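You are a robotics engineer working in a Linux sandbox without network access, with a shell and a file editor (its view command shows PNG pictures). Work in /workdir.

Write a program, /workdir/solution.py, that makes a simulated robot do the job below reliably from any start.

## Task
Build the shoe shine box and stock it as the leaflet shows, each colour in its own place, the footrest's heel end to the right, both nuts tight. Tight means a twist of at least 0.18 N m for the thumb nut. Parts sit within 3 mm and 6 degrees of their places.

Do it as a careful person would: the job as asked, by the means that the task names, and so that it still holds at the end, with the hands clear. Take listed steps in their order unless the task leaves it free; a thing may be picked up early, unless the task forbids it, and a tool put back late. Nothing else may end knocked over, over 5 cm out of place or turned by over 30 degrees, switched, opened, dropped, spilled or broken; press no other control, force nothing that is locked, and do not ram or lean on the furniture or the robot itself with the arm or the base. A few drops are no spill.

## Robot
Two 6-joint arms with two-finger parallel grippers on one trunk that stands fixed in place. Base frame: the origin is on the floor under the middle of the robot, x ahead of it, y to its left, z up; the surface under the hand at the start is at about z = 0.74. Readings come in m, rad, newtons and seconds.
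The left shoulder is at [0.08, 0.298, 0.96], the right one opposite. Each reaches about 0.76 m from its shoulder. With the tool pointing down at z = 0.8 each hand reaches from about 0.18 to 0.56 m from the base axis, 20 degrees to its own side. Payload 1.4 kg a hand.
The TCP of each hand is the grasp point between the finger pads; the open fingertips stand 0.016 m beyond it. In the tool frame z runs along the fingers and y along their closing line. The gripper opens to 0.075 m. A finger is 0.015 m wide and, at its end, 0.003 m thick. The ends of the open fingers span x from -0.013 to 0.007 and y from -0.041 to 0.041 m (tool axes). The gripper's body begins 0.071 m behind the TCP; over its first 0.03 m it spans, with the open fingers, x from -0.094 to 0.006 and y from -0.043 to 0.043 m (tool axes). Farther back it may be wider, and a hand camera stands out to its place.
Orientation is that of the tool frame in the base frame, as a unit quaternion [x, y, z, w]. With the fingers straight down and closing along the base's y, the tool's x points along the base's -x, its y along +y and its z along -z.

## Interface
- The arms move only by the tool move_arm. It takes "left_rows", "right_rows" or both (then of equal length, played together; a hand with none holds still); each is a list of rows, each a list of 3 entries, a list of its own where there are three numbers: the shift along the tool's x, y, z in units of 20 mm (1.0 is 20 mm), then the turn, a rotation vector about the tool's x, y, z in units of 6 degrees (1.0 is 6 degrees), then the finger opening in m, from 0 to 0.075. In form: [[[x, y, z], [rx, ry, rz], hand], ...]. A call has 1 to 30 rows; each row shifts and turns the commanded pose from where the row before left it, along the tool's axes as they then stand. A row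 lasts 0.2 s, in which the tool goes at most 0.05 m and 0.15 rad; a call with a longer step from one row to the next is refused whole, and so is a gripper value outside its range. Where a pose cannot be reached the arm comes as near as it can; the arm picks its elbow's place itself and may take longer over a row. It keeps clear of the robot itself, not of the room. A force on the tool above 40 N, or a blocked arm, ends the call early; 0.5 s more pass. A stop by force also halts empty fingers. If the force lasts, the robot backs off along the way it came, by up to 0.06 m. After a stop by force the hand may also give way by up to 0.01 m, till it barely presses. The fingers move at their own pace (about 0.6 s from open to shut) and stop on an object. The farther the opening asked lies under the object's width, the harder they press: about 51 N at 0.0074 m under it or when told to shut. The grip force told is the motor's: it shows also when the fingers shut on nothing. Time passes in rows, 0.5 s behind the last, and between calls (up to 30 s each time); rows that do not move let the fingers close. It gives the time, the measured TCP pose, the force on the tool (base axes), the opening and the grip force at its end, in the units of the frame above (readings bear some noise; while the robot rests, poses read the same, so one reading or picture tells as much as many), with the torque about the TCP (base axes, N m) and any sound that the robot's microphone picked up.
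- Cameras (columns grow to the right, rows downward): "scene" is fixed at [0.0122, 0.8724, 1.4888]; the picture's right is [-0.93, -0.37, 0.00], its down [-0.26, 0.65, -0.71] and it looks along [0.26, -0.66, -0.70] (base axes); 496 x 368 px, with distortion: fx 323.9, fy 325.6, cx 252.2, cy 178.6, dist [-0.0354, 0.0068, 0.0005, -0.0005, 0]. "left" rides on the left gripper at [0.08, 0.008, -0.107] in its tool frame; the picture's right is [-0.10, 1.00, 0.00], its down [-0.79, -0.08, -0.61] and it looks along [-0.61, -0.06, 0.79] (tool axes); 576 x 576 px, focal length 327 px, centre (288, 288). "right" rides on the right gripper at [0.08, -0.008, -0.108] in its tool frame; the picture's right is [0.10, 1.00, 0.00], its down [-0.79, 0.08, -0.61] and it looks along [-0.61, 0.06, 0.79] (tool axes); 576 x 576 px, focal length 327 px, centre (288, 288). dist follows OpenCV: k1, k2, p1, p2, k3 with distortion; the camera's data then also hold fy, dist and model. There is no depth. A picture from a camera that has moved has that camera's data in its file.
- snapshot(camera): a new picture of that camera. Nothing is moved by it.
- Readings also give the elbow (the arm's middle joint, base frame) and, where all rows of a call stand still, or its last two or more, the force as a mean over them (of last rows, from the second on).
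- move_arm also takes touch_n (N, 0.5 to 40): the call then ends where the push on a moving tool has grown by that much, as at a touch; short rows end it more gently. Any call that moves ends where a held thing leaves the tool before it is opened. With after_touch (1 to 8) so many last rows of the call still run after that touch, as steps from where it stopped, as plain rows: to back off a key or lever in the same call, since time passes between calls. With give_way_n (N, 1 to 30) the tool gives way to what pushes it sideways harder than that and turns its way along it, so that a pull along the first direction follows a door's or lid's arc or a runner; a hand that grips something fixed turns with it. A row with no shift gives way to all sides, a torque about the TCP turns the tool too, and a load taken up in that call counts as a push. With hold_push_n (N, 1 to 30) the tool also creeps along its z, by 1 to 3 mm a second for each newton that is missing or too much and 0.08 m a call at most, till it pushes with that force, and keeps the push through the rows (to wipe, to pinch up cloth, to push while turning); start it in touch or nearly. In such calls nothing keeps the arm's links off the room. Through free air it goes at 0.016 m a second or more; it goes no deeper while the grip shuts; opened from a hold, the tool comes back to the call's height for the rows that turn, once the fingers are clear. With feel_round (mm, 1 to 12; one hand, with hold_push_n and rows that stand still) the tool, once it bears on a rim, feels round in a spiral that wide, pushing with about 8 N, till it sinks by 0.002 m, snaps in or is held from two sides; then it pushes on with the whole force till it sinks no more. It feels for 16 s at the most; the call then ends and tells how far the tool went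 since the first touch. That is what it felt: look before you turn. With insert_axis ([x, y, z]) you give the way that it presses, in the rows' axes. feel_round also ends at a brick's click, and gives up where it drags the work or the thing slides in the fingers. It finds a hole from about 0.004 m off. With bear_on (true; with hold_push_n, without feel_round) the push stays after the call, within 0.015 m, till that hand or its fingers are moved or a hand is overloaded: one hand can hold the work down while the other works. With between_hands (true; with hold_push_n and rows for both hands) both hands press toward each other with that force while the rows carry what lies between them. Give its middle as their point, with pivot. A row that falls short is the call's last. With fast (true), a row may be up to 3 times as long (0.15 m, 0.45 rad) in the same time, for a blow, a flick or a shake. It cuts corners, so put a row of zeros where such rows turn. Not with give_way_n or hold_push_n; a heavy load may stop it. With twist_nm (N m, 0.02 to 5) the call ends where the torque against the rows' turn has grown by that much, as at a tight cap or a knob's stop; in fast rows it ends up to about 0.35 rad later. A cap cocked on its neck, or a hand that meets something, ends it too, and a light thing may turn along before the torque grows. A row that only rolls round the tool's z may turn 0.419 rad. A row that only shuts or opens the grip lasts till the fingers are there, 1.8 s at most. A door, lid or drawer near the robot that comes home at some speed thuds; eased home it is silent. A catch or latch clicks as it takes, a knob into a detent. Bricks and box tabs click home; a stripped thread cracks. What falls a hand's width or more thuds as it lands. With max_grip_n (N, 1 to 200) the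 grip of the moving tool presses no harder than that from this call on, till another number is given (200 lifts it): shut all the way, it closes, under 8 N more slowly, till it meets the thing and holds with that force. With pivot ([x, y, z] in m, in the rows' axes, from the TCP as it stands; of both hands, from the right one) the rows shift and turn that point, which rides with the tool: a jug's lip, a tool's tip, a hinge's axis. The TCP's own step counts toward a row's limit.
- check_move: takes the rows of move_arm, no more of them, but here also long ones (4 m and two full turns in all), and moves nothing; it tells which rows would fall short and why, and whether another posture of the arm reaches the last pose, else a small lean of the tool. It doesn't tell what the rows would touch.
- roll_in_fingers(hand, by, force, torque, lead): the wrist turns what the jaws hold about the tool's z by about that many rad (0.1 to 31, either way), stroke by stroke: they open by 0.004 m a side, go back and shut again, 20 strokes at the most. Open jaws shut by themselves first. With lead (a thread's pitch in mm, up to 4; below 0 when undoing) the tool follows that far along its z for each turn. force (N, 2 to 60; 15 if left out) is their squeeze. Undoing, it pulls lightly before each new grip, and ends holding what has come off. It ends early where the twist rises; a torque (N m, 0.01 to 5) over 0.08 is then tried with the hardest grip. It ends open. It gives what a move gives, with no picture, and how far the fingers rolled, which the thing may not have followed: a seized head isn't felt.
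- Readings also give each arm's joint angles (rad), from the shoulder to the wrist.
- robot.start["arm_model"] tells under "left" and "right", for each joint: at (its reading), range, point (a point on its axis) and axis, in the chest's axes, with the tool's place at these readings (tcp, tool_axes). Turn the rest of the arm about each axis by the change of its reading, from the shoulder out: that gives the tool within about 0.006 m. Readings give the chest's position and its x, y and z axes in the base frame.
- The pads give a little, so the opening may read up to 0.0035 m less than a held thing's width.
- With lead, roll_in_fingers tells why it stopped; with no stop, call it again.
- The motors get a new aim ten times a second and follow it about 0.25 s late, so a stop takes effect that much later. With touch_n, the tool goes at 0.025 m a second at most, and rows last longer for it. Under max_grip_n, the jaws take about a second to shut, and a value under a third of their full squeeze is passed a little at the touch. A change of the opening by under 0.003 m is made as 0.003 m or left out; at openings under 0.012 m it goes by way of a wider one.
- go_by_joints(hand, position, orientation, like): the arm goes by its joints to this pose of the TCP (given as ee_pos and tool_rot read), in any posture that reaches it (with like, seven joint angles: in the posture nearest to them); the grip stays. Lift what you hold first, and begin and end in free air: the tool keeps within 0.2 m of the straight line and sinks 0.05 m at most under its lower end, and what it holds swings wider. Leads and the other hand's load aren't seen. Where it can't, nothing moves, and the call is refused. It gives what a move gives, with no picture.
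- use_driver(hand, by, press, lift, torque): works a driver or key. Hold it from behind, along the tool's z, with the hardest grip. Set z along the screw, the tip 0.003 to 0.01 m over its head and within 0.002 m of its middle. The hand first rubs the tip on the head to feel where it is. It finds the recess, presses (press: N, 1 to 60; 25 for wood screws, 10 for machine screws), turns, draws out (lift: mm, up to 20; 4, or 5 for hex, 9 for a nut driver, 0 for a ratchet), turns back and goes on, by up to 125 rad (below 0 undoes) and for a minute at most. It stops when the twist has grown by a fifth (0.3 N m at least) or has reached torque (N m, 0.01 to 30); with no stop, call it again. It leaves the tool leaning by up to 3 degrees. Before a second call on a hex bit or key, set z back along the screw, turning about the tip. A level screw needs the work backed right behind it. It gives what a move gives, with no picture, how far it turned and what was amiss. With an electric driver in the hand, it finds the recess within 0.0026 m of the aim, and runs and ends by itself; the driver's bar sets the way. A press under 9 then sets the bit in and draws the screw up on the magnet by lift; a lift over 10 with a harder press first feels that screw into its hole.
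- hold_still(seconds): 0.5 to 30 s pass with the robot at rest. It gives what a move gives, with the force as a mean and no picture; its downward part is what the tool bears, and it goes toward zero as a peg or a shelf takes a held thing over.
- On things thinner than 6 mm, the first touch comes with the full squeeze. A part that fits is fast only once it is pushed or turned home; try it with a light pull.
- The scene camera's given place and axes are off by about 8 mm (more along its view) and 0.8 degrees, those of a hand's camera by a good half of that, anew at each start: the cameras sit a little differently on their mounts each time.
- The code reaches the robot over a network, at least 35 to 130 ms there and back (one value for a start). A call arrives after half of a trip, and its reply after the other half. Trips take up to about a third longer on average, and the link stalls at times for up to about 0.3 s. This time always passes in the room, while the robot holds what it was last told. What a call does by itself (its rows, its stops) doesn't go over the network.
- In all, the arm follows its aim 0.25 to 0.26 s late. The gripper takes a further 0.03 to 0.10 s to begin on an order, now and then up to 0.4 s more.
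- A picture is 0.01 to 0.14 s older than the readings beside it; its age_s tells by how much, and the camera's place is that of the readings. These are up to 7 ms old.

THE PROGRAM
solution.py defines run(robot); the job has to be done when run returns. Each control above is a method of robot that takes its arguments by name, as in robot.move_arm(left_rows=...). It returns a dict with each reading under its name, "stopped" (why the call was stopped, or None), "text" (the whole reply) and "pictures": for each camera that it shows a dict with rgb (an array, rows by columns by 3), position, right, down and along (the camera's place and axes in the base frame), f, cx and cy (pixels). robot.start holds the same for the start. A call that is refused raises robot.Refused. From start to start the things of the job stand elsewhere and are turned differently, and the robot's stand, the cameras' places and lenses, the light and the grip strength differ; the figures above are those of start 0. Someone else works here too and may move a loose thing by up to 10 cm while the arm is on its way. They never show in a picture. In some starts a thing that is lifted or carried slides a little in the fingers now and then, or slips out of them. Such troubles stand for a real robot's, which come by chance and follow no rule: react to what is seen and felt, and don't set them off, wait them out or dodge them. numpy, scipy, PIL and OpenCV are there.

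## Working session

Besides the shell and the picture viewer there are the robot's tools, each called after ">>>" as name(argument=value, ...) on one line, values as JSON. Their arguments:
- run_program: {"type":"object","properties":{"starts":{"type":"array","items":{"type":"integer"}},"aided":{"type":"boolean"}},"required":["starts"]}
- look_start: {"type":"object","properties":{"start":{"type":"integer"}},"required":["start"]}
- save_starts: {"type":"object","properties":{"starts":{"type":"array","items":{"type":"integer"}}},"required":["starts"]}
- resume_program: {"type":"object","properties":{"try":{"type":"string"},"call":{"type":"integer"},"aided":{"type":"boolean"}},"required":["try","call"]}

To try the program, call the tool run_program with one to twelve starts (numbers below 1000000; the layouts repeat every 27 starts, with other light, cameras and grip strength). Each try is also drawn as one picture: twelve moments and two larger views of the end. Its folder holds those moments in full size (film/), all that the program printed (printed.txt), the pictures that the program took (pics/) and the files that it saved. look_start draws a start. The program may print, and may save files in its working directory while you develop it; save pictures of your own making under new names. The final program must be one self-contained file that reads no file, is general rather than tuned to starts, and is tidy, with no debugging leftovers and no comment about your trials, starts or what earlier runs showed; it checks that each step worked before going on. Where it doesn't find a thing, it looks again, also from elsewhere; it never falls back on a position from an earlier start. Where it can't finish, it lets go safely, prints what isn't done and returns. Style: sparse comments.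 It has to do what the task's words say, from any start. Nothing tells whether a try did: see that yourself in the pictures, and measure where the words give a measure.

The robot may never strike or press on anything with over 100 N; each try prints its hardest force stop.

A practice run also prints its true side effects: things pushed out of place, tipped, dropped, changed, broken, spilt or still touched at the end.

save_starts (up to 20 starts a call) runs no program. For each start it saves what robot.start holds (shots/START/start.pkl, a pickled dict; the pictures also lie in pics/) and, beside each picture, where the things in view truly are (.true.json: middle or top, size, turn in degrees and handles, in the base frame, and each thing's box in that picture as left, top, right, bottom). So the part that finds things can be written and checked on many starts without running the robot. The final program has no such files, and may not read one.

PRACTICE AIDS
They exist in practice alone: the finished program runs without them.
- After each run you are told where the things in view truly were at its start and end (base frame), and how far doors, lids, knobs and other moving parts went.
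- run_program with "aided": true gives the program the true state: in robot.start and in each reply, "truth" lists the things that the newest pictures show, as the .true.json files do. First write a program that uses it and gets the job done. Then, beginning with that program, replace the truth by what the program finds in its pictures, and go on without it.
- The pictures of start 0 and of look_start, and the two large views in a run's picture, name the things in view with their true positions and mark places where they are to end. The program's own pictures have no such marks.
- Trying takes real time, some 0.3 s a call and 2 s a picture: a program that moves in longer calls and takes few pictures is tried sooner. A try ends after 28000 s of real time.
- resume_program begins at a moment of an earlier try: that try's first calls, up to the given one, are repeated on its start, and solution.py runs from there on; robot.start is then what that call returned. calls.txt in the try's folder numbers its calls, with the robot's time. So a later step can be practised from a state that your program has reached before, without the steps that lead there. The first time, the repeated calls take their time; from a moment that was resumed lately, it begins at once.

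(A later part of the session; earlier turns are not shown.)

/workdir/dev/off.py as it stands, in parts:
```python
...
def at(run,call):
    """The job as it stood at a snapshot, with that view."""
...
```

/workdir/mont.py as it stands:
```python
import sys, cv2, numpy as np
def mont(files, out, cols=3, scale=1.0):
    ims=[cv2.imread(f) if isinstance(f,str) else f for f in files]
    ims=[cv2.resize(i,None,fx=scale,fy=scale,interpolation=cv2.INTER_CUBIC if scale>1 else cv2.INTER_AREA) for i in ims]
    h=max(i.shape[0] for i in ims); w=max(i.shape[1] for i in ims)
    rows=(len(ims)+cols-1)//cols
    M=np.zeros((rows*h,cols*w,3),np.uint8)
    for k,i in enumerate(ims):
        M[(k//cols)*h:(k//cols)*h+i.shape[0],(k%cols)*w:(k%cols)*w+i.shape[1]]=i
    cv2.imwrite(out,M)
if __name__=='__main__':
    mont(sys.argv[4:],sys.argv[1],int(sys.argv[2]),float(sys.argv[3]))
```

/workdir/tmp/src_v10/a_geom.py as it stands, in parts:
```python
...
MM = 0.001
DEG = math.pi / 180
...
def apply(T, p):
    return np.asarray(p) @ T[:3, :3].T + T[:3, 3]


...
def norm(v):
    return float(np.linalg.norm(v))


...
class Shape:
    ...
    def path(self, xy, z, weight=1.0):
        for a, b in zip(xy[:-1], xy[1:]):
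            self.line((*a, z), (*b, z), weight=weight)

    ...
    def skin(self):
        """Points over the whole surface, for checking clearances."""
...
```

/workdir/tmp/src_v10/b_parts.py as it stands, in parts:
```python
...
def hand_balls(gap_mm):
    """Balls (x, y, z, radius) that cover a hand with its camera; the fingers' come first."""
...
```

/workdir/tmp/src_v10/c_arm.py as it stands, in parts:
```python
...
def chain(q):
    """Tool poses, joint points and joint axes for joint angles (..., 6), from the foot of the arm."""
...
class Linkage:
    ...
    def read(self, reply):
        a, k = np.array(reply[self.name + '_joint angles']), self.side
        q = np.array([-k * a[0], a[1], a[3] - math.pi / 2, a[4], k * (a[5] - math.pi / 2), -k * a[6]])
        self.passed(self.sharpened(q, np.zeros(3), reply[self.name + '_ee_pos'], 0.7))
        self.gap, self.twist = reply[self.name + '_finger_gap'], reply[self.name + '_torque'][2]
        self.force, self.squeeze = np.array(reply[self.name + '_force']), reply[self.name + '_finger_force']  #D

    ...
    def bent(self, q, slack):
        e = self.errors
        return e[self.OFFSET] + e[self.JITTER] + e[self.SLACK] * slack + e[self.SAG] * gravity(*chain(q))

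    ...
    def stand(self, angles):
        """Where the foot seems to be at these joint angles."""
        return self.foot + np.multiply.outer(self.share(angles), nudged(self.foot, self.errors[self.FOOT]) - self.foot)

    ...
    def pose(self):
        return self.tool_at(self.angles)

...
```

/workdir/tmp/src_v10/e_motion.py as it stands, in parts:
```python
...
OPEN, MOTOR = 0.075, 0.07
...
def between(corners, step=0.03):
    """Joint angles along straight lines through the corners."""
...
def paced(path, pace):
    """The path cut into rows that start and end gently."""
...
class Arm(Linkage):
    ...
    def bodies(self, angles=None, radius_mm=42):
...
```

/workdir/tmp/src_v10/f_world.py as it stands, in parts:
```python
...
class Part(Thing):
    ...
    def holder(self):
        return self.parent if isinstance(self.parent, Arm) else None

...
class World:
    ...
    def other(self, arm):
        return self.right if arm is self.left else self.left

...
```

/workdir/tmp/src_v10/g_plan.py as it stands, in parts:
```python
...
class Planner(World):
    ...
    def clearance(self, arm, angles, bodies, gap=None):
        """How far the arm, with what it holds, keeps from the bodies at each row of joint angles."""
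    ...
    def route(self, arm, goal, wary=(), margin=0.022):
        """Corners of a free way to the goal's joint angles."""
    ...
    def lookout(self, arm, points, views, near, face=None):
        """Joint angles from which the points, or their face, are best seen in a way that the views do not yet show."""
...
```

```bash
cd /workdir && cat src/e_motion.py && sed -n 1,200p src/g_plan.py
```

```text
# ---------------------------------------------------------------- moving an arm

OPEN, MOTOR = 0.075, 0.07
STIFFNESS = np.array([80, 80, 80, 20, 10, 10])


def tool_down(x, y, z, yaw=0.0, pitch=0.0):
    return frame((x, y, z), turn(EZ * yaw * DEG) @ turn(-EY * pitch * DEG) @ DOWN)


def between(corners, step=0.03):
    """Joint angles along straight lines through the corners."""
    path = [corners[0][None]]
    for a, b in zip(corners[:-1], corners[1:]):
        n = int(np.abs(b - a).max() / step) + 1
        path.append(a + np.outer(np.arange(1, n + 1) / n, b - a))
    return np.vstack(path)


def paced(path, pace):
    """The path cut into rows that start and end gently."""
    T = chain(path)[0]
    steps = np.maximum(np.linalg.norm(np.diff(T[:, :3, 3], axis=0), axis=1),
                       np.linalg.norm(np.diff(T[:, :3, :3], axis=0), axis=(1, 2)) / 4.5)
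    way = np.r_[0, np.cumsum(steps + 1e-9)]
    for n in itertools.count(1):
        k = np.arange(n)
        speeds = np.minimum(1, np.minimum(0.4 * (k + 1), 0.3 * (n - k)))
        if speeds.sum() * pace >= way[-1]:
            at = np.r_[0, np.cumsum(speeds)] / speeds.sum() * way[-1]
            return np.column_stack([np.interp(at, way, joint) for joint in path.T])


def droop(angles):
    """How far the joints trail under one newton of weight at the TCP."""
    T, points, axes = chain(angles)
    return cross(axes, T[..., None, :3, 3] - points)[..., 2] / STIFFNESS


class Arm(Linkage):
    """Follows paths of true joint angles, aiming ahead of each joint by what friction and load take."""

    def __init__(self, name, world):
        super().__init__(name, world.robot.start)
        self.world, self.aim, self.opening, self.white = world, self.q, OPEN, None
        self.drag, self.bias, self.load = MM * np.array([5.3, 13.5, 8, 6, 6.7, 6.6]), np.zeros(6), 0.0
        self.hand, self.held = Thing('hand', make_hand(75)), None
        self.hand.parent, self.hand.local = self, np.eye(4)

    def limits(self, margin=0.0):
        """The range of the true joint angles; the robot keeps to its limits by its readings."""
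        error = self.errors[self.OFFSET]
        return LIMIT + (np.maximum(error, -0.03) + margin, np.minimum(error, 0.03) - margin)

    def solve(self, T):
        poses = T.reshape(-1, 4, 4)
        angles, room = solve_chain(inv(nudged(self.foot, self.errors[self.FOOT])) @ poses, self.limits())
        far = np.flatnonzero(room > -0.3)
        far = far[self.share(angles[far]) < 1]
        for _ in range(6 if len(far) else 0):
            angles[far], room[far] = solve_chain(np.linalg.solve(self.stand(angles[far]), poses[far]), self.limits())
        return angles.reshape(T.shape[:-2] + (6,)), room.reshape(T.shape[:-2])

    def trim(self, angles):
        return self.bias + (self.load + (self.held.weight if self.held else 0)) * droop(angles)

    def bodies(self, angles=None, radius_mm=42):
        angles = self.angles if angles is None else angles
        stand, (T, points, axes) = self.stand(angles), chain(angles)
        points[5] += MOTOR * axes[4]
        T, points, across = stand @ T, apply(stand, points), stand[:3, :3] @ axes[1]
        found = [(make_hand(round(self.gap / MM)), T), (make_stalk(), T)]
        for a, b in zip(points[1:], points[2:]):
            z = unit(b - a)
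            found.append((make_link(round(norm(b - a) / MM), radius_mm), frame(a, np.c_[cross(across, z), across, z])))
        return found

    def anchor(self):
        """Make the commanded pose the one that is read, which also ends any push."""
        aim = np.clip(self.q, LIMIT[0] + 0.01, LIMIT[1] - 0.01)
        T = self.foot @ chain(aim)[0]
        with suppress(self.world.robot.Refused):
            self.world.call('go_by_joints', hand=self.name, position=T[:3, 3].tolist(),
                            orientation=Rotation.from_matrix(T[:3, :3]).as_quat().tolist())
            self.aim = aim

    def send(self, aims, **options):
        """Play one row for each aim; tells why the arm was stopped, if it was."""
        aims = np.clip(aims, LIMIT[0] + 0.004, LIMIT[1] - 0.004)
        poses = chain(np.vstack([self.aim, aims]))[0]
        steps = [inv(a) @ b for a, b in zip(poses[:-1], poses[1:])]
        rows = []
        for D in steps:
            shift, w = D[:3, 3], turn_of(D[:3, :3])
            n = int(max(norm(shift) / 0.049, norm(w) / 0.148)) + 1
            rows += [[(turn(-w * k / n) @ shift / n / 0.02).tolist(), (w / n / (6 * DEG)).tolist(), self.opening] for k in range(n)]
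        for i in range(0, len(rows), 30):
            reply = self.world.call('move_arm', **{self.name + '_rows': rows[i:i + 30]}, **options)
            astray = 'out of reach' in reply['text'] or (i + 30 >= len(rows) and np.abs(aims[-1] - self.q).max() > 0.3)
            if reply['stopped'] or astray:
                self.aim = self.q
                self.anchor()
                return reply['stopped'] or 'it fell short'
        self.aim = aims[-1]

    def glide(self, path, pace=0.034, learn=True, bearing=0.0, **options):
        """Follow the path at the pace (with none, in one row for each of its points), bearing down with so many newtons."""
        path = np.vstack([self.angles, path])
        path = paced(between(path), pace) if pace else path
        runs, run, last = [], np.zeros(6), path[0]
        for angles in path[1:]:
            step = (angles - last) * (np.abs(angles - last) > 0.4 * MM)
            run, last = step + run * (step * run >= 0), last + step
            runs.append(run)
        ways, far = np.sign(runs), np.abs(run) > 0.012
        reads = path[1:] - self.bent(path[1:], np.where(ways, ways, self.slack))
        aims = reads + ways * self.drag * np.interp(np.abs(runs), (0, 0.006, 0.06), (0.55, 0.95, 1.15))
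        aims = np.vstack([aims, aims[-1], aims[-1], reads[-1]])
        stopped = self.send(aims + self.trim(aims) - bearing * droop(aims), **options)
        if not stopped:
            self.slack = np.where(far, ways[-1], self.slack)
            miss, give = learn * far * np.clip(reads[-1] - self.q, -0.008, 0.008), far * droop(self.q)
            log('glide', learn and json.dumps([self.name, self.held and self.held.kind, round(self.load, 3), *[np.round(x * 1e3, 1).tolist() for x in (self.q, run, reads[-1] - self.q, self.bias, self.drag, self.trim(self.q))]]))
            self.load = np.clip(self.load + 0.45 * miss @ give / (give @ give + 0.004 ** 2), -2, 2)
            self.bias += 0.12 * miss
            self.drag += 0.06 * miss * ways[-1]
        return stopped

    def line(self, *poses):
        """Joint angles along straight lines of the tool from where it is through these poses."""
        way = [self.pose]
        for T in poses:
            start, d = way[-1], offset(T, way[-1])
            n = int(max(norm(d[:3]) / 0.005, norm(d[3:]) / 0.03)) + 1
            way += [nudged(start, d * k / n) for k in range(1, n + 1)]
        return np.clip(self.solve(np.array(way[1:]))[0], *self.limits())

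    def grip(self, opening, **options):
        self.opening = float(np.clip(opening, 0, OPEN))
        self.send([self.aim], **options)


# ---------------------------------------------------------------- planning

PICK_GAP, FREE_GAP, BRINK = 0.012, 0.006, -0.232
Leg = namedtuple('Leg', 'merit arm grasp width skew twin spot taker', defaults=(None, None, (0, 0), np.eye(4), None, None))

# By how many degrees of lean and yaw the jaws may miss being square; shutting them squares the part.
SQUARE, SLIGHT, WIDE = ((0, 0),), ((0, 0), (-5, 0), (5, 0), (0, -5), (0, 5)), tuple(itertools.product((0, -12, 12), (0, -18, 18)))


class Trouble(Exception):
    """A step failed, and may be tried again."""


class Lost(Exception):
    """The job cannot go on."""


def least_gap(points, radii, bodies, cap=0.03):
    """For each row of balls, its distance from the table and the (shape, pose) bodies, up to the cap."""
    gaps = np.minimum(points[..., 2] - TABLE - radii, cap)
    radii = np.broadcast_to(radii, gaps.shape)
    lo, hi = points.min((0, 1)) - cap - radii.max(), points.max((0, 1)) + cap + radii.max()
    for shape, pose in bodies:
        middle, half = apply(pose, shape.middle), (shape.hi - shape.lo) / 2
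        if np.all(np.abs(middle - (lo + hi) / 2) < (hi - lo) / 2 + np.abs(pose[:3, :3]) @ half):
            local = (points - middle) @ pose[:3, :3]
            out = np.maximum(np.abs(local) - half, 0)
            outer = np.sqrt((out * out).sum(-1))
            near = outer - radii < gaps
            if near.any():
                d = shape.distance(local[near] + shape.middle)
                gaps[near] = np.minimum(gaps[near], np.where(d > 0, np.maximum(d, outer[near]), d) - radii[near])
    return gaps.min(1)


def skewed(tools, lean, yaw):
    if not lean and not yaw:
        return tools
    pads, tools = tools[..., :3, 3] + PAD * tools[..., :3, 2], np.array(tools)
    heading = about(2, np.arctan2(tools[..., 1, 1], tools[..., 0, 1]))
    tools[..., :3, :3] = about(2, yaw * DEG) @ heading @ about(1, lean * DEG) @ np.swapaxes(heading, -1, -2) @ tools[..., :3, :3]
    tools[..., :3, 3] = pads - PAD * tools[..., :3, 2]
    return tools


def opening_for(width, gap, skew):
    return min(width + gap + 0.0007 * math.hypot(*skew), OPEN)


@cache
def lookout_grid():
    """Joint angles from which a hand's camera overlooks the table."""
    poses = np.array([frame(R=turn(EZ * swing * DEG)) @ tool_down(out, 0, z, yaw, pitch)
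                      for swing in range(-65, 61, 12) for out in (0.17, 0.23, 0.29, 0.35, 0.41, 0.47) for z in (0.0, 0.07)
                      for yaw in range(-100, 101, 25) for pitch in (0, 12, 24, 36)])
    angles, room = solve_chain(poses)
    return angles[room > 0.1]


@cache
def make_zone(radius_mm, height_mm):
    s = Shape(None)
    s.rod(0, 0, 0, height_mm, radius_mm, ends=(0, 0), weight=0)
    return s.done()


@cache
def make_unseen():
    """Where things may stand before they have been found."""
    s = Shape(None)
    s.block(100, 1000, -900, 900, 740, 895, edges=False)
    s.block(640, 1000, -500, 500, 740, 1010, edges=False)
    s.solid([(x, y, z) for x, y in ((-200, -720), (1000, -390), (1000, -1200), (-200, -1200)) for z in (740, 1700)])
    return s.done()


@cache
def make_fence():
    """What lies beyond the right end of the table, in the aisle's frame."""
    s = Shape(None)
    s.block(-1000, 1000, -1400, -750, 0, 1000, edges=False)
    return s.done()


class Planner(World):
    surveyed, daring, rng = False, False, np.random.default_rng(0)

    def solids(self, *but):
        fence = [(make_fence(), self.aisle)] if self.surveyed else []
        return [(t.shape, t.pose) for t in self.known(*but)] + [(make_trunk(12), np.eye(4))] + fence

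    def obstacles(self, arm, *but):
        unseen = [] if self.surveyed else [(make_unseen(), np.eye(4))]
        return self.solids(arm.held, *but) + unseen + self.other(arm).bodies(radius_mm=54)

    def clearance(self, arm, angles, bodies, gap=None):
        """How far the arm, with what it holds, keeps from the bodies at each row of joint angles."""
        T, joints, axes = chain(angles)
        balls = hand_balls(round((arm.gap if gap is None else gap) / MM))
        if arm.held:
            skin = apply(arm.held.local, arm.held.shape.skin[:160])
            balls = np.vstack([balls, np.c_[skin, np.full(len(skin), 2 * MM)]])
        links = [joints[:, 2] + k * (joints[:, 3] - joints[:, 2]) for k in np.linspace(0, 1, 6)] + [joints[:, 4] + MOTOR * axes[:, 4]]
        points = np.concatenate([carried(T, balls[:, :3]), np.stack(links, 1)], 1)
        return least_gap(carried(arm.stand(angles), points), np.r_[balls[:, 3], [0.045] * len(links)], bodies)

    def lifted(self, arm, angles, height):
        """Joint angles that hold the hand higher, tipped outward where it must be."""
        T, axis = raised(arm.tool_at(angles), height), chain(angles)[2][1]
        options, room = arm.solve(np.array([nudged(T, np.r_[0, 0, 0, -axis * tip * DEG]) for tip in range(0, 50, 4)]))
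        return np.clip(options[np.argmax(np.minimum(room, 0.04))], *arm.limits(0.02))

    def route(self, arm, goal, wary=(), margin=0.022):
        """Corners of a free way to the goal's joint angles."""
        start, bodies, rng = arm.angles, self.obstacles(arm) + list(wary), np.random.default_rng(0)
        ends = self.clearance(arm, np.array([start, goal]), bodies)

        def shortfall(vias):
            path = between([start] + vias + [goal])
            way = np.r_[0, np.cumsum(np.linalg.norm(np.diff(chain(path)[0][:, :3, 3], axis=0), axis=1))]
            need = np.minimum(margin, np.minimum(ends[0] + 0.15 * way, ends[1] + 0.15 * (way[-1] - way)) - 0.002)
            return (need - self.clearance(arm, path, bodies)).max()

        def candidates():
            yield []
            lifts = sorted(itertools.product((0, 0.025, 0.05, 0.09, 0.14), repeat=2), key=sum)[1:]
            for a, b in lifts:
                yield [self.lifted(arm, angles, h) for angles, h in ((start, a), (goal, b)) if h]
            for _ in range(120):
                a, b = (self.lifted(arm, angles, rng.uniform(0, 0.15)) for angles in (start, goal))
                middle = np.clip((a + b) / 2 + rng.normal(size=6) * (0.3, 0.25, 0.2, 0.15, 0.1, 0.4), *arm.limits(0.05))
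                yield [a, self.lifted(arm, middle, rng.uniform(0, 0.08)), b]

        best = margin - 0.007, None
        for vias in candidates():
            best = min(best, (shortfall(vias), vias), key=lambda b: b[0])
            if best[0] <= 0:
                break
        if best[1] is None and wary:
            return self.route(arm, goal)
        if best[1] is None:
            raise Trouble(f'no free way for the {arm.name} arm')
        return np.array(best[1] + [goal])

    def lookout(self, arm, points, views, near, face=None):
        """Joint angles from which the points, or their face, are best seen in a way that the views do not yet show."""
        angles = lookout_grid()
        tools = arm.tool_at(angles)
        cameras = tools @ arm.lens
        rays = points - cameras[:, None, :3, 3]
        x, far = rays @ cameras[:, :3, :3], np.linalg.norm(rays, axis=2)
        u, v = (x[..., k] / np.maximum(x[..., 2], 0.01) for k in (0, 1))
        worth = ((np.abs(u) < 0.8) & (v > -0.8) & (v < np.where(np.abs(u) < 0.17 * (not arm.held), 0.25, -0.17))) / np.maximum(far, near) ** 1.5
        if face is not None:
            worth *= (rays @ face / far) ** 2
        for view in views:
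            angle = np.arccos(np.clip((rays * unit(points - view.eye)).sum(2) / far, -1, 1))
            worth *= 1 - view.sees(points, view.robot(), 15) * np.clip(0.95 - angle, 0.3, 1)
            worth[np.linalg.norm(cameras[:, :3, 3] - view.eye, axis=1) < 0.05] *= 0.3
        merit = worth.mean(1) * (1 - 0.04 * np.abs(angles - arm.angles).sum(1))
        merit[(tools[:, 0, 3] > 0.5) | (tools[:, 1, 3] * arm.side < 0.0)] = 0
        order = np.argsort(-merit)[:240]
        free = np.minimum(self.clearance(arm, angles[order], self.obstacles(arm), OPEN), 0.025)
        order = order[free >= free.max()][:30]

        def unhidden(k):
            hidden = [shape.hides(apply(inv(T), cameras[k, :3, 3]), apply(inv(T), points), 0) for shape, T in self.other(arm).bodies()]
            return merit[k] * (1 - np.any(hidden, 0).mean())

        return angles[max(order, key=unhidden)]

    def hand_fit(self, arm, part, grips, pose, gap, skews=SQUARE, gone=()):
        """For each of the grips, how well it suits the part at this pose (below zero: not at all), and with which skew and twin."""
        square = pose @ part.twins[:, None] @ grips.grasps
        tools = np.array([skewed(square, *skew) for skew in skews])
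        room = np.minimum(arm.solve(tools)[1], arm.solve(raised(tools, 0.03))[1] + 0.03)
        least_room, least_free = (0.02, -0.0015) if part.holder or self.daring else (0.05, 0.0009)
        merit = np.where((room > least_room) & (np.abs(square[..., 2, 1]) < 0.7), 0.3 + np.minimum(room, 0.3), -1.0)
        bodies = self.solids(part, *gone) + [(part.shape, pose)] * (len(grips.widths) > 1)
        for k, (lean, yaw) in enumerate(skews):
            for width in np.unique(grips.widths):
                balls = hand_balls(round(opening_for(width, gap, (lean, yaw)) / MM))
                for height, worth in ((0, 70), (0.01, 20), (0.035, 20)):
                    ok = (merit[k] > 0) & (grips.widths == width)
                    if ok.any():
                        free = least_gap(carried(raised(tools[k][ok], height), balls[:, :3]), balls[:, 3] * 1.06, bodies, 0.006)
                        merit[k][ok] = np.where(free > least_free, merit[k][ok] + free * worth, -1)
            merit[k] *= 1 - 0.012 * math.hypot(lean, yaw) - 0.001 * (lean ** 2 + yaw ** 2)
        for miss in part.misses:
            merit[np.linalg.norm(tools[..., :3, 3] - miss, axis=-1) < 0.012] *= 0.6
        merit = merit.reshape(-1, len(grips.widths))
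        return (merit.max(0), *np.divmod(merit.argmax(0), part.folds))

    def free_spots(self, part):
        """Poses in which the part can stand clear of everything else."""
        gaps, skin = self.floor_plan(part), part.shape.skin
        yaws = np.arange(0, 2 * math.pi / part.folds - 0.01, math.pi / 6)
        poses = np.array([flat(x, y, 0, yaw) for x in np.arange(0.24, 0.64, 0.02) for y in np.arange(-0.5, 0.51, 0.02) for yaw in yaws])
```

```bash
cd /workdir && grep -c "would meet" runs/0[23]*/log.txt | grep -v ":0"; grep -h "said" runs/03*/log.txt | sed 's/^\[[0-9]*\] *//; s/[0-9.]\+/N/g' | cut -c1-170 | sort | uniq -c | sort -rn | head -20; cat src/c_arm.py | sed -n 1,135p
```

```text
runs/021_start4/log.txt:12
runs/028_start73/log.txt:1
runs/028_start78/log.txt:1
runs/039_start154/log.txt:2
runs/039_start180/log.txt:17
     50 said move_arm stopped in row N (left hand): the torque grew by the amount asked; the commanded pose is now the measured one
     44 said move_arm stopped in row N (right hand): the torque grew by the amount asked; the commanded pose is now the measured one
     15 said move_arm right hand out of reach, approached as far as the arm can: row N (row N: the arm would meet the other arm; short by N m and N rad)
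     10 said move_arm stopped in row N (right hand): the held thing left the tool; the commanded pose is now the measured one
      4 said move_arm left hand out of reach, approached as far as the arm can: row N (row N: the arm would meet the other arm; short by N m and N rad)
      2 said move_arm stopped in row N (left hand): the held thing left the tool; the commanded pose is now the measured one
      1 said move_arm heard: thud | stopped in row N (left hand): the held thing left the tool; the commanded pose is now the measured one


# ---------------------------------------------------------------- arm geometry

UPPER, FORE, WRIST, NOSE, CRANK = 0.264, (0.245, 0.06), 0.074, 0.1663, 0.044
LIMIT = np.array([[-1.7, -1.536, -1.22, -1.536, -1.536, -2.059], [1.7, 2.059, 1.483, 1.536, 1.536, 2.059]])
FLANGE = np.array([[0, 0, 1], [0, 1, 0], [-1, 0, 0.0]])
DOWN = np.diag([-1.0, 1.0, -1.0])


def about(axis, angles):
    i, j = (axis + 1) % 3, (axis + 2) % 3
    R = np.zeros(np.shape(angles) + (3, 3))
    R[..., axis, axis] = 1
    R[..., i, i] = R[..., j, j] = np.cos(angles)
    R[..., j, i] = np.sin(angles)
    R[..., i, j] = -R[..., j, i]
    return R


def chain(q):
    """Tool poses, joint points and joint axes for joint angles (..., 6), from the foot of the arm."""
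    R1 = about(2, q[..., 0])
    R2, R3, R4 = (R1 @ about(1, q[..., 1:k].sum(-1)) for k in (2, 3, 4))
    R5 = R4 @ about(2, q[..., 4])
    R6 = R5 @ about(0, q[..., 5])
    shoulder = 0.02 * R1[..., 0]
    elbow = shoulder + UPPER * R2[..., 2]
    wrist = elbow + FORE[0] * R3[..., 0] + FORE[1] * R3[..., 2]
    knuckle = wrist + WRIST * R4[..., 0]
    T = np.zeros(q.shape[:-1] + (4, 4))
    T[..., :3, :3], T[..., :3, 3], T[..., 3, 3] = R6 @ FLANGE, knuckle + NOSE * R6[..., 0] - CRANK * R6[..., 2], 1
    points = np.stack([0 * shoulder, shoulder, elbow, wrist, knuckle, knuckle], -2)
    axes = np.stack([R1[..., 2], R1[..., 1], R1[..., 1], R1[..., 1], R4[..., 2], R5[..., 0]], -2)
    return T, points, axes


def solve_chain(T, limits=LIMIT):
    """Joint angles for tool poses (..., 4, 4), and the room left to the nearest limit (below zero: none)."""
    R, a = T[..., :3, :3], T[..., :3, 2]
    k = T[..., :3, 3] - NOSE * a - CRANK * R[..., 0]
    q1 = np.arctan2(k[..., 1], k[..., 0])
    c, s = np.cos(q1), np.sin(q1)
    q5 = np.arcsin(np.clip(c * a[..., 1] - s * a[..., 0], -1, 1))
    dip = wrap(np.arctan2(-a[..., 2], c * a[..., 0] + s * a[..., 1]) - 1) + 1
    x, z = np.hypot(k[..., 0], k[..., 1]) - 0.02 - WRIST * np.cos(dip), k[..., 2] + WRIST * np.sin(dip)
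    fore = math.hypot(*FORE)
    bend = (x * x + z * z - UPPER ** 2 - fore ** 2) / (2 * UPPER * fore)
    wanted = np.arccos(np.clip(bend, -1, 1))
    angle = np.maximum(wanted, limits[0][2] + math.atan2(*FORE))
    q2 = np.arctan2(x, z) - np.arctan2(fore * np.sin(angle), UPPER + fore * np.cos(angle))
    q3 = angle - math.atan2(*FORE)
    rest = np.swapaxes(about(2, q1) @ about(1, dip) @ about(2, q5), -1, -2) @ R
    q = np.stack([q1, q2, q3, dip - q2 - q3, q5, np.arctan2(rest[..., 2, 1], rest[..., 1, 1])], -1)
    room = np.minimum(q - limits[0], limits[1] - q).min(-1)
    return q, np.minimum(room, np.where(bend < 1, wanted - 0.2, 0.8 - bend))


def gravity(T, points, axes):
    """Rough torques that the arm's own weight puts on its joints."""
    hand = T[..., :3, 3] - 0.1 * T[..., :3, 2] - CRANK * T[..., :3, 0]
    mid = (points[..., 1:3, :] + points[..., 2:4, :]) / 2
    torque = np.zeros(points.shape[:-1])
    for at, mass, last in ((mid[..., 0, :], 1.3, 2), (mid[..., 1, :], 1.0, 3), (points[..., 4, :], 0.7, 4), (hand, 0.8, 6)):
        lever = at[..., None, :] - points[..., :last, :]
        torque[..., :last] += 9.81 * mass * cross(axes[..., :last, :], lever)[..., 2] * -1
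    return torque


def moved_to(point, origin):
    """Turns a nudge about origin into the same nudge about point."""
    M = np.eye(6)
    M[:3, 3:] = -skew(point - origin)
    return M


class Linkage:
    """One arm's readings, and the errors that lie between them and where the hand truly is."""

    OFFSET, JITTER, SLACK, SAG, FOOT, MOUNT = (slice(a, b) for a, b in zip((0, 6, 12, 18, 24, 30), range(6, 37, 6)))
    USUAL = MM * np.array([0] * 12 + [-2.8, -0.8, -0.2, -0.5, -1.2, -1.3] + [0, 0.6, 0, 6, 14, 0]
                          + [-1, 0, -2, 1, -16, 0] + [0] * 6)
    SPREAD = MM * np.array([16, 16, 16, 40, 30, 35] + [0.8, 0.7, 0.7, 0.9, 1.1, 1.3] + [1.5, 1, 1, 1, 1, 1] + [0, 1, 1.5, 5, 8, 0]
                           + [4, 4, 4, 6, 7, 7] + [5, 5, 5, 11, 11, 11])
    # How the foot's error goes with the offsets of the joints, for which it makes up at the fingertips.
    TIES = np.array([[0, 0, 0.22, 0.24, 0, 0], [0, 0, 0, 0, -0.05, -0.03], [0, 0, 0.1, -0.03, 0, 0],
                     [0, 0, 0, 0, -0.07, 0], [0, -0.6, -0.3, 0, 0, 0], [-1, 0, 0, 0, -0.32, 0]])

    def __init__(self, name, start):
        self.name, self.side = name, 1 if name == 'left' else -1
        self.foot = frame(np.round(start['chest position'], 3) + (0.06, 0.3 * self.side, 0))
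        self.errors, self.slack, self.q = self.USUAL.copy(), np.zeros(6), None
        self.read(start)
        self.mount = inv(self.foot @ chain(self.q)[0]) @ camera_of(start['pictures'][name])

    def read(self, reply):
        a, k = np.array(reply[self.name + '_joint angles']), self.side
        q = np.array([-k * a[0], a[1], a[3] - math.pi / 2, a[4], k * (a[5] - math.pi / 2), -k * a[6]])
        self.passed(self.sharpened(q, np.zeros(3), reply[self.name + '_ee_pos'], 0.7))
        self.gap, self.twist = reply[self.name + '_finger_gap'], reply[self.name + '_torque'][2]
        self.force, self.squeeze = np.array(reply[self.name + '_force']), reply[self.name + '_finger_force']  #D

    def passed(self, q):
        if self.q is not None:
            self.slack = np.clip(self.slack + (q - self.q) / np.maximum(-self.errors[self.SLACK], 1.5 * MM), -1, 1)
        self.q = q

    def sharpened(self, q, point, position, trust):
        """Joint angles made finer by the position read for a point of the hand."""
        T, points, axes = chain(q)
        at = apply(T, point)
        J = cross(axes, at - points).T
        return q + J.T @ np.linalg.solve(J @ J.T + (0.15 / trust) ** 2 * np.eye(3), position - self.foot[:3, 3] - at)

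    def bent(self, q, slack):
        e = self.errors
        return e[self.OFFSET] + e[self.JITTER] + e[self.SLACK] * slack + e[self.SAG] * gravity(*chain(q))

    @property
    def prior(self):
        root = np.diag(self.SPREAD)
        root[self.FOOT] += self.TIES @ root[self.OFFSET]
        return root @ root.T

    def share(self, angles):
        """How much of the foot's error shows at the hand; it fades as the elbow straightens."""
        (x, y, z), fore = self.errors[self.FOOT][:3], math.hypot(*FORE)
        heading, lean, bend = angles[..., 0], angles[..., 1], angles[..., 2] + math.atan2(*FORE)
        out, up = (UPPER * f(lean) + fore * f(lean + bend) for f in (np.sin, np.cos))
        most = 0.155 * UPPER * fore * np.maximum(np.sin(bend), 0.1)
        return most / np.maximum(most, np.abs((x * np.cos(heading) + y * np.sin(heading)) * out + z * up))

    def stand(self, angles):
        """Where the foot seems to be at these joint angles."""
        return self.foot + np.multiply.outer(self.share(angles), nudged(self.foot, self.errors[self.FOOT]) - self.foot)
```

```bash
cd /workdir && for r in 021_start4 028_start73 028_start78 039_start154; do echo "== $r"; grep -B3 -A4 "would meet" runs/$r/log.txt | cut -c1-250 | head -16; done; grep -n "def make_hand" -A42 src/b_parts.py
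```

```text
== 021_start4
[58] track left box q 0.92 n 374 s 8 [ 0.9  0.6  0.  -0.1  0.6  3.2]
[58] track left long divider q 0.94 n 95 s 1 [ 0.   0.2  0.2  0.2  0.  -0.5]
[58] own [ 0.8  1.2 38.4  6.1 -4.5  0.1]
[59]   said move_arm right hand out of reach, approached as far as the arm can: row 14 (row 14: the arm would meet the other arm; short by 0.018 m and 0.035 rad) | the right forearm leant on something, up to 5 N
[60] TROUBLE fitting the long divider the right arm was stopped: it fell short
[63] PLAN long divider 2.3 left [-1.4 -0.1 22.6] 4.3 7.2 (0, 0) False False
[65] track left box q 0.93 n 397 s 1 [0.2 0.1 0.1 0.1 0.6 0.8]
[65] track left stock tray q 0.88 n 32 s 7 [ 0.8 -0.1  0.4 -0.3 -1.2  0.7]
--
[67] track left box q 0.92 n 375 s 2 [ 0.1 -0.2  0.1 -0.4  0.7  0.5]
[67] track left long divider q 0.94 n 96 s 0 [ 0.   0.1  0.1 -0.1 -0.1 -0.3]
[67] own [-1.4 -0.6 38.2  1.8 -0.2 -0.5]
[68]   said move_arm right hand out of reach, approached as far as the arm can: row 1 (row 1: the arm would meet the other arm; short by 0.006 m and 0.017 rad)
[69] TROUBLE fitting the long divider the right arm was stopped: it fell short
[72] PLAN long divider 2.3 left [-1.3 -0.1 22.6] 4.3 7.2 (0, 0) [480. 240. 740.] False
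[74] track left box q 0.90 n 208 s 2 [-0.3 -0.2  0.3  0.2  0.4 -1.4]
== 028_start73
[245] wriggled [  2.1  -3.   24.5  -1.8 -11.1   3.7] [-1.7 -1.7  1.1]
[246] glide False
[246] down [  2.3   3.8  19.8  41.6  22.4 -35.6] [-4.7 -3.1 13.2]
[247]   said move_arm right hand out of reach, approached as far as the arm can: row 5 (row 5: the arm would meet the robot's body; short by 0.007 m and 0.017 rad)
[248] TROUBLE fitting the short divider the right arm was stopped: it fell short
[251] glide ["right", "short divider", 0.083, [1125.5, 590.2, 700.5, -1074.9, -1288.4, 182.0], [-2.6, -170.7, 18.1, 150.3, 2.4, -2.2], [-1.6, 1.7, -4.7, 5.0, -1.3, -0.6], [0.4, -0.6, 1.7, -0.8, -0.6, 0.4], [6.1, 15.4, 5.6, 6.7, 7.6, 6.6], [0.4, -1.5,
[251] PLAN short divider 2.2 right [34.6 -1.9 62.5] 4.3 82.6 (0, 0) [441.5 144.5 916.3] True
[252] glide ["right", "short divider", -0.045, [810.1, 533.9, -204.0, 353.9, 488.8, -998.0], [-316.6, -50.8, -914.6, 1431.4, 1778.7, -1186.3], [-1.2, 3.5, -12.4, 2.8, 6.8, -6.4], [0.4, -0.4, 1.1, -0.2, -0.6, 0.4], [6.1, 15.3, 5.3, 7.0, 7.6, 6.6], [0.
== 028_start78
[253] track right box q 0.92 n 326 s 1 [-0.1  0.2 -0.1 -0.3 -0.3 -0.2]
[253] track right brown brush q 0.82 n 67 s 2 [ 0.1  0.3 -0.3 -0.6 -0.3 -0.2]
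[253] own [-0.  -0.9 34.5 -2.1 -0.8 -1.1]
[254]   said move_arm left hand out of reach, approached as far as the arm can: row 18 (row 18: the arm would meet the other arm; short by 0.023 m and 0.052 rad)
[256] glide ["left", null, 0.379, [609.1, -90.9, 158.7, 1310.4, -39.7, 305.1], [1732.8, 204.4, 248.3, -96.8, -332.6, 711.2], [0.1, -7.2, 2.3, -4.2, -2.3, 1.1], [0.3, 3.0, -0.3, 1.5, 0.1, 1.0], [7.4, 15.0, 6.2, 6.3, 6.9, 6.2], [0.3, 1.9, -1.5, 1.4, 0.
[256] low [-0.  -0.9 34.5 -2.2 -0.9 -1.1]
[256]   inch [ 0.9 -1.7 -0. ] 3.5 [-6.1 -0.  -0. ]
[257] glide False
== 039_start154
[252] track right parts tray q 0.82 n 39 s 8 [ 0.5 -0.5 -0.1  0.3  1.3 -2.2]
[252] REFIT blue carton q 0.58 -> 0.80 [-0.   2.2 -1.6 14.2 -3.7  6. ]
[252] track right blue carton q 0.80 n 83 s 0 [-0.  -0.   0.  -0.3  1.  -0.5]
[253]   said move_arm left hand out of reach, approached as far as the arm can: row 13 (row 13: the arm would meet the other arm; short by 0.031 m and 0.07 rad)
[255] glide ["left", null, 0.781, [653.0, -121.8, 177.7, 1315.4, -73.8, 300.0], [1706.3, -122.3, 51.1, -13.1, -565.6, 1542.0], [3.1, 7.3, 1.8, 2.4, 0.7, 1.1], [0.0, 0.8, -1.6, 1.0, -0.8, 0.9], [6.2, 11.6, 7.9, 7.1, 6.5, 7.1], [0.0, -1.4, -4.1, 0.8, -
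[255]   inch [-0.5 -0.8  0.1] -1.1 [-0.  -4.7  0. ]
[256] glide False
[256]   inch [ 0.8 -1.4  0.1] 8.3 [-5.2 -0.   0. ]
--
[260] track right box q 0.93 n 106 s 1 [ 0.6 -0.1 -0.2 -0.4 -1.3  1. ]
[260] track right parts tray q 0.81 n 36 s 3 [ 0.6 -0.6  0.   0.4  1.2 -1.7]
[260] track right blue carton q 0.82 n 84 s 0 [ 0.   0.3 -0.1  4.6 -0.5 -1.2]
[261]   said move_arm left hand out of reach, approached as far as the arm can: row 14 (row 14: the arm would meet the other arm; short by 0.028 m and 0.052 rad)
[263] glide ["left", null, 0.423, [652.9, -117.3, 179.6, 1313.7, -71.8, 297.0], [1852.6, -131.7, 58.5, -15.6, -609.3, 1669.0], [3.2, 2.8, -0.0, 4.1, -1.3, 4.1], [0.4, 1.7, -1.4, 1.3, -0.8, 1.0], [6.3, 11.2, 8.1, 6.9, 6.5, 7.1], [0.4, 0.5, -2.7, 1.2, 
[263] seen [ 0.1 -0.  -0.8 -9.3  1.6 -3. ]
[265] glide ["right", null, 0.142, [783.4, 1131.0, -989.8, 1240.9, 92.6, -815.0], [-1.2, 7.4, -154.6, 152.7, 0.0, -1.2], [2.1, -1.5, 9.6, -5.4, -1.1, -1.2], [-0.1, 1.7, -0.7, -0.0, 1.1, -0.1], [5.8, 15.1, 5.8, 5.9, 7.8, 7.7], [-0.1, 0.8, -1.2, -0.1, 
189:def make_hand(gap_mm):
190-    s = Shape(None)
191-    for side in (1, -1):
192-        rings = finger_rings(gap_mm * MM, side)
193-        for i, j in ((0, 2), (2, 4), (4, 5), (5, 7)):
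194-            s.solid(np.vstack(rings[i:j + 1]))
195-        for a, b in zip(rings[:4], rings[1:5]):
196-            s.line(a[1], b[1])
197-            s.line(a[3], b[3])
198-        s.line(rings[0][0], rings[0][1], weight=2)
199-    s.block(-94, 6, -43, 43, -95, -64, edges=False)
200-    s.rod(-44, 0, -215, -95, 32, ends=(0, 0), weight=0)
201-    return s.done()
202-
203-
204-@cache
205-def hand_balls(gap_mm):
206-    """Balls (x, y, z, radius) that cover a hand with its camera; the fingers' come first."""
207-    balls, sections = [], np.array(FINGER[::-1])
208-    for z in (13.8, 10, 5.5, 0, -6, -13, -21, -31, -43, -57):
209-        back, inner, outer = (np.interp(z, sections[:, 0], sections[:, k]) for k in (1, 2, 3))
210-        r = (outer - inner) / 2
211-        for x in np.linspace(back + r, FINGER_FRONT - r, 1 + math.ceil((FINGER_FRONT - back - 2 * r) / (2 + 1.5 * r))):
212-            balls += [(x, side * (gap_mm / 2 + inner + r), z, r) for side in (1, -1)]
213-    balls += [(x, y, -80, 16) for x in (-81, -62, -44, -26, -7) for y in (-29, -10, 10, 29)]
214-    balls += [(-44, 0, z, r) for z, r in ((-115, 34), (-145, 36), (-175, 44))]
215-    balls += [(x, 0, -115, 12) for x in (0, 20, 40, 60)] + [(86, y, -116, 19) for y in (-7, 7)]
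216-    return np.array(balls) * MM
217-
218-
219-@cache
220-def make_stalk():
221-    s = Shape(None)
222-    s.block(-20, 80, -12, 12, -122, -108, edges=False)
223-    s.block(73, 99, -21, 21, -130, -102, edges=False)
224-    return s.done()
225-
226-
227-@cache
228-def make_link(length_mm, radius_mm):
229-    s = Shape(None)
230-    s.rod(0, 0, -radius_mm, length_mm + radius_mm, radius_mm, ends=(0, 0), weight=0)
231-    return s.done()
```

```bash
cd /workdir && cat > tmp/s12.py <<'EOF'
exec(open('/workdir/dev/off.py').read())
VERBOSE=False
def balls(arm,q,nominal):
    T,j,ax=chain(q); hb=hand_balls(round(arm.gap/MM))
    names=['finger']*(len(hb)-29)+['body']*20+['motor1','motor2','motor3']+['stalk']*4+['cam']*2
    P=list(apply(T,hb[:,:3])); R=list(hb[:,3])
    for a,b,n in ((1,2,'upper'),(2,3,'fore'),(3,4,'wrist')):
        for k in np.linspace(0,1,8): P.append(j[a]+k*(j[b]-j[a])); R.append(.042); names.append(f'{n}{k:.1f}')
    P.append(j[4]+MOTOR*ax[4]); R.append(.042); names.append('j5motor')
    return apply(arm.foot if nominal else arm.stand(q),np.array(P)),np.array(R),names
def gap(a,qa,b,qb,nominal):
    (P,R,n),(Q,S,m)=balls(a,qa,nominal),balls(b,qb,nominal)
    D=np.linalg.norm(P[:,None]-Q,axis=2)-R[:,None]-S; out=[];seen=set()
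    for f in np.argsort(D.ravel()):
        i,k=divmod(f,len(Q)); key=(n[i].rstrip('0123456789.'),m[k].rstrip('0123456789.'))
        if key not in seen: seen.add(key); out.append(f'{n[i]}-{m[k]} {D[i,k]*1e3:.0f}')
        if len(out)==3: break
    return ', '.join(out)
if __name__=='__main__':
  for run,call,row in (('039_start180',169,17),('039_start154',252,13),('039_start154',260,14)):
    job,v=at(run,call); holder=v.arm; arm=job.other(holder); part=holder.held
    goal=job.lookout(arm,apply(part.pose,part.shape.skin[:30]),[],.16,holder.pose[:3,1])
    corners=job.route(arm,goal); path=paced(between(np.vstack([arm.angles,corners])),.034)
    print(run,call,'row',row,'of',len(path)-1,len(corners),np.round(goal/DEG),np.round(holder.angles/DEG))
    cl=job.clearance(arm,path,holder.bodies(radius_mm=54))
    for k in range(max(row-3,0),len(path)):
        q=path[k]-arm.bent(path[k],arm.slack)
        print(k,round(cl[k]*1e3),'| nominal',gap(arm,q,holder,holder.q,True),'| true',gap(arm,path[k],holder,holder.angles,False))
EOF
export OMP_NUM_THREADS=1 OPENBLAS_NUM_THREADS=1; python3 tmp/s12.py
```

```text
039_start180 169 row 17 of 21 3 [-71. -16.  37.  38.  18. -26.] [ 54.  65. -45.  65.   5. -36.]
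14 30 | nominal finger-fore0.4 42, finger-wrist0.0 67, body-fore0.4 82 | true finger-fore0.3 59, finger-upper1.0 82, finger-wrist0.0 105
15 30 | nominal finger-fore0.3 54, finger-upper1.0 79, finger-wrist0.0 90 | true finger-fore0.1 71, finger-upper1.0 78, body-fore0.1 120
16 30 | nominal finger-fore0.6 53, finger-upper1.0 71, body-fore0.1 88 | true finger-fore0.4 73, finger-upper1.0 77, body-upper1.0 117
17 30 | nominal finger-fore0.1 42, finger-upper1.0 47, body-fore0.3 60 | true finger-fore0.4 64, finger-upper1.0 69, body-fore0.1 90
18 30 | nominal finger-fore0.6 24, finger-upper1.0 32, body-fore0.3 38 | true finger-upper1.0 53, finger-fore0.0 53, body-fore0.1 69
19 30 | nominal finger-fore0.6 14, body-fore0.4 27, finger-upper1.0 32 | true finger-fore0.4 42, finger-upper1.0 46, body-fore0.3 57
20 30 | nominal finger-fore0.6 16, body-fore0.4 27, finger-upper1.0 39 | true finger-fore0.4 41, finger-upper1.0 48, body-fore0.3 55
21 30 | nominal finger-fore0.6 19, body-fore0.4 28, finger-upper1.0 45 | true finger-fore0.4 43, finger-upper1.0 51, body-fore0.3 55
039_start154 252 row 13 of 17 1 [-71. -16.  37.  38.  18. -26.] [ 45.  65. -44.  63.   9. -45.]
10 30 | nominal finger-fore0.9 33, finger-wrist0.0 39, body-fore0.9 53 | true finger-fore0.9 55, finger-wrist0.0 61, body-fore0.9 72
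11 30 | nominal finger-fore0.7 27, body-fore0.7 46, finger-wrist0.0 53 | true finger-fore0.7 48, body-fore0.7 65, finger-wrist0.0 71
12 30 | nominal finger-fore0.6 25, body-fore0.7 43, finger-wrist0.0 58 | true finger-fore0.6 45, body-fore0.6 61, finger-wrist0.0 82
13 30 | nominal finger-fore0.4 28, body-fore0.6 44, finger-wrist0.0 61 | true finger-fore0.4 47, body-fore0.4 62, finger-wrist0.0 83
14 30 | nominal finger-fore0.3 35, body-fore0.4 49, finger-upper1.0 63 | true finger-fore0.3 52, body-fore0.4 65, finger-upper1.0 77
15 30 | nominal finger-fore0.1 44, finger-upper1.0 54, body-fore0.3 56 | true finger-fore0.1 61, finger-upper1.0 69, body-fore0.3 72
16 30 | nominal finger-fore0.1 52, finger-upper1.0 55, body-fore0.1 63 | true finger-fore0.1 67, finger-upper1.0 70, body-fore0.1 78
17 30 | nominal finger-fore0.0 57, finger-upper1.0 57, body-fore0.1 67 | true finger-upper1.0 72, finger-fore0.0 72, body-fore0.1 81
039_start154 260 row 14 of 17 2 [-77.   2.  19.  68.  36. -87.] [ 45.  66. -47.  65.   9. -45.]
11 30 | nominal finger-fore0.7 23, body-fore0.7 48, finger-wrist0.0 49 | true finger-fore0.7 43, finger-wrist0.0 67, body-fore0.7 67
12 30 | nominal finger-fore0.6 22, body-fore0.6 49, j5motor-fore0.3 61 | true finger-fore0.6 41, body-fore0.6 67, j5motor-fore0.3 69
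13 30 | nominal finger-fore0.4 27, body-fore0.4 53, j5motor-fore0.1 65 | true finger-fore0.4 44, body-fore0.4 70, j5motor-fore0.1 73
14 30 | nominal finger-fore0.3 36, finger-upper1.0 55, body-fore0.3 62 | true finger-fore0.3 52, finger-upper1.0 70, body-fore0.3 78
15 30 | nominal finger-fore0.3 33, finger-upper1.0 49, body-fore0.3 58 | true finger-fore0.3 49, finger-upper1.0 64, body-fore0.3 74
16 30 | nominal finger-fore0.3 31, finger-upper1.0 49, body-fore0.3 54 | true finger-fore0.3 47, finger-upper1.0 63, j5motor-fore0.0 69
17 30 | nominal finger-fore0.3 32, finger-upper1.0 51, body-fore0.3 53 | true finger-fore0.3 48, finger-upper1.0 64, j5motor-upper1.0 65
```

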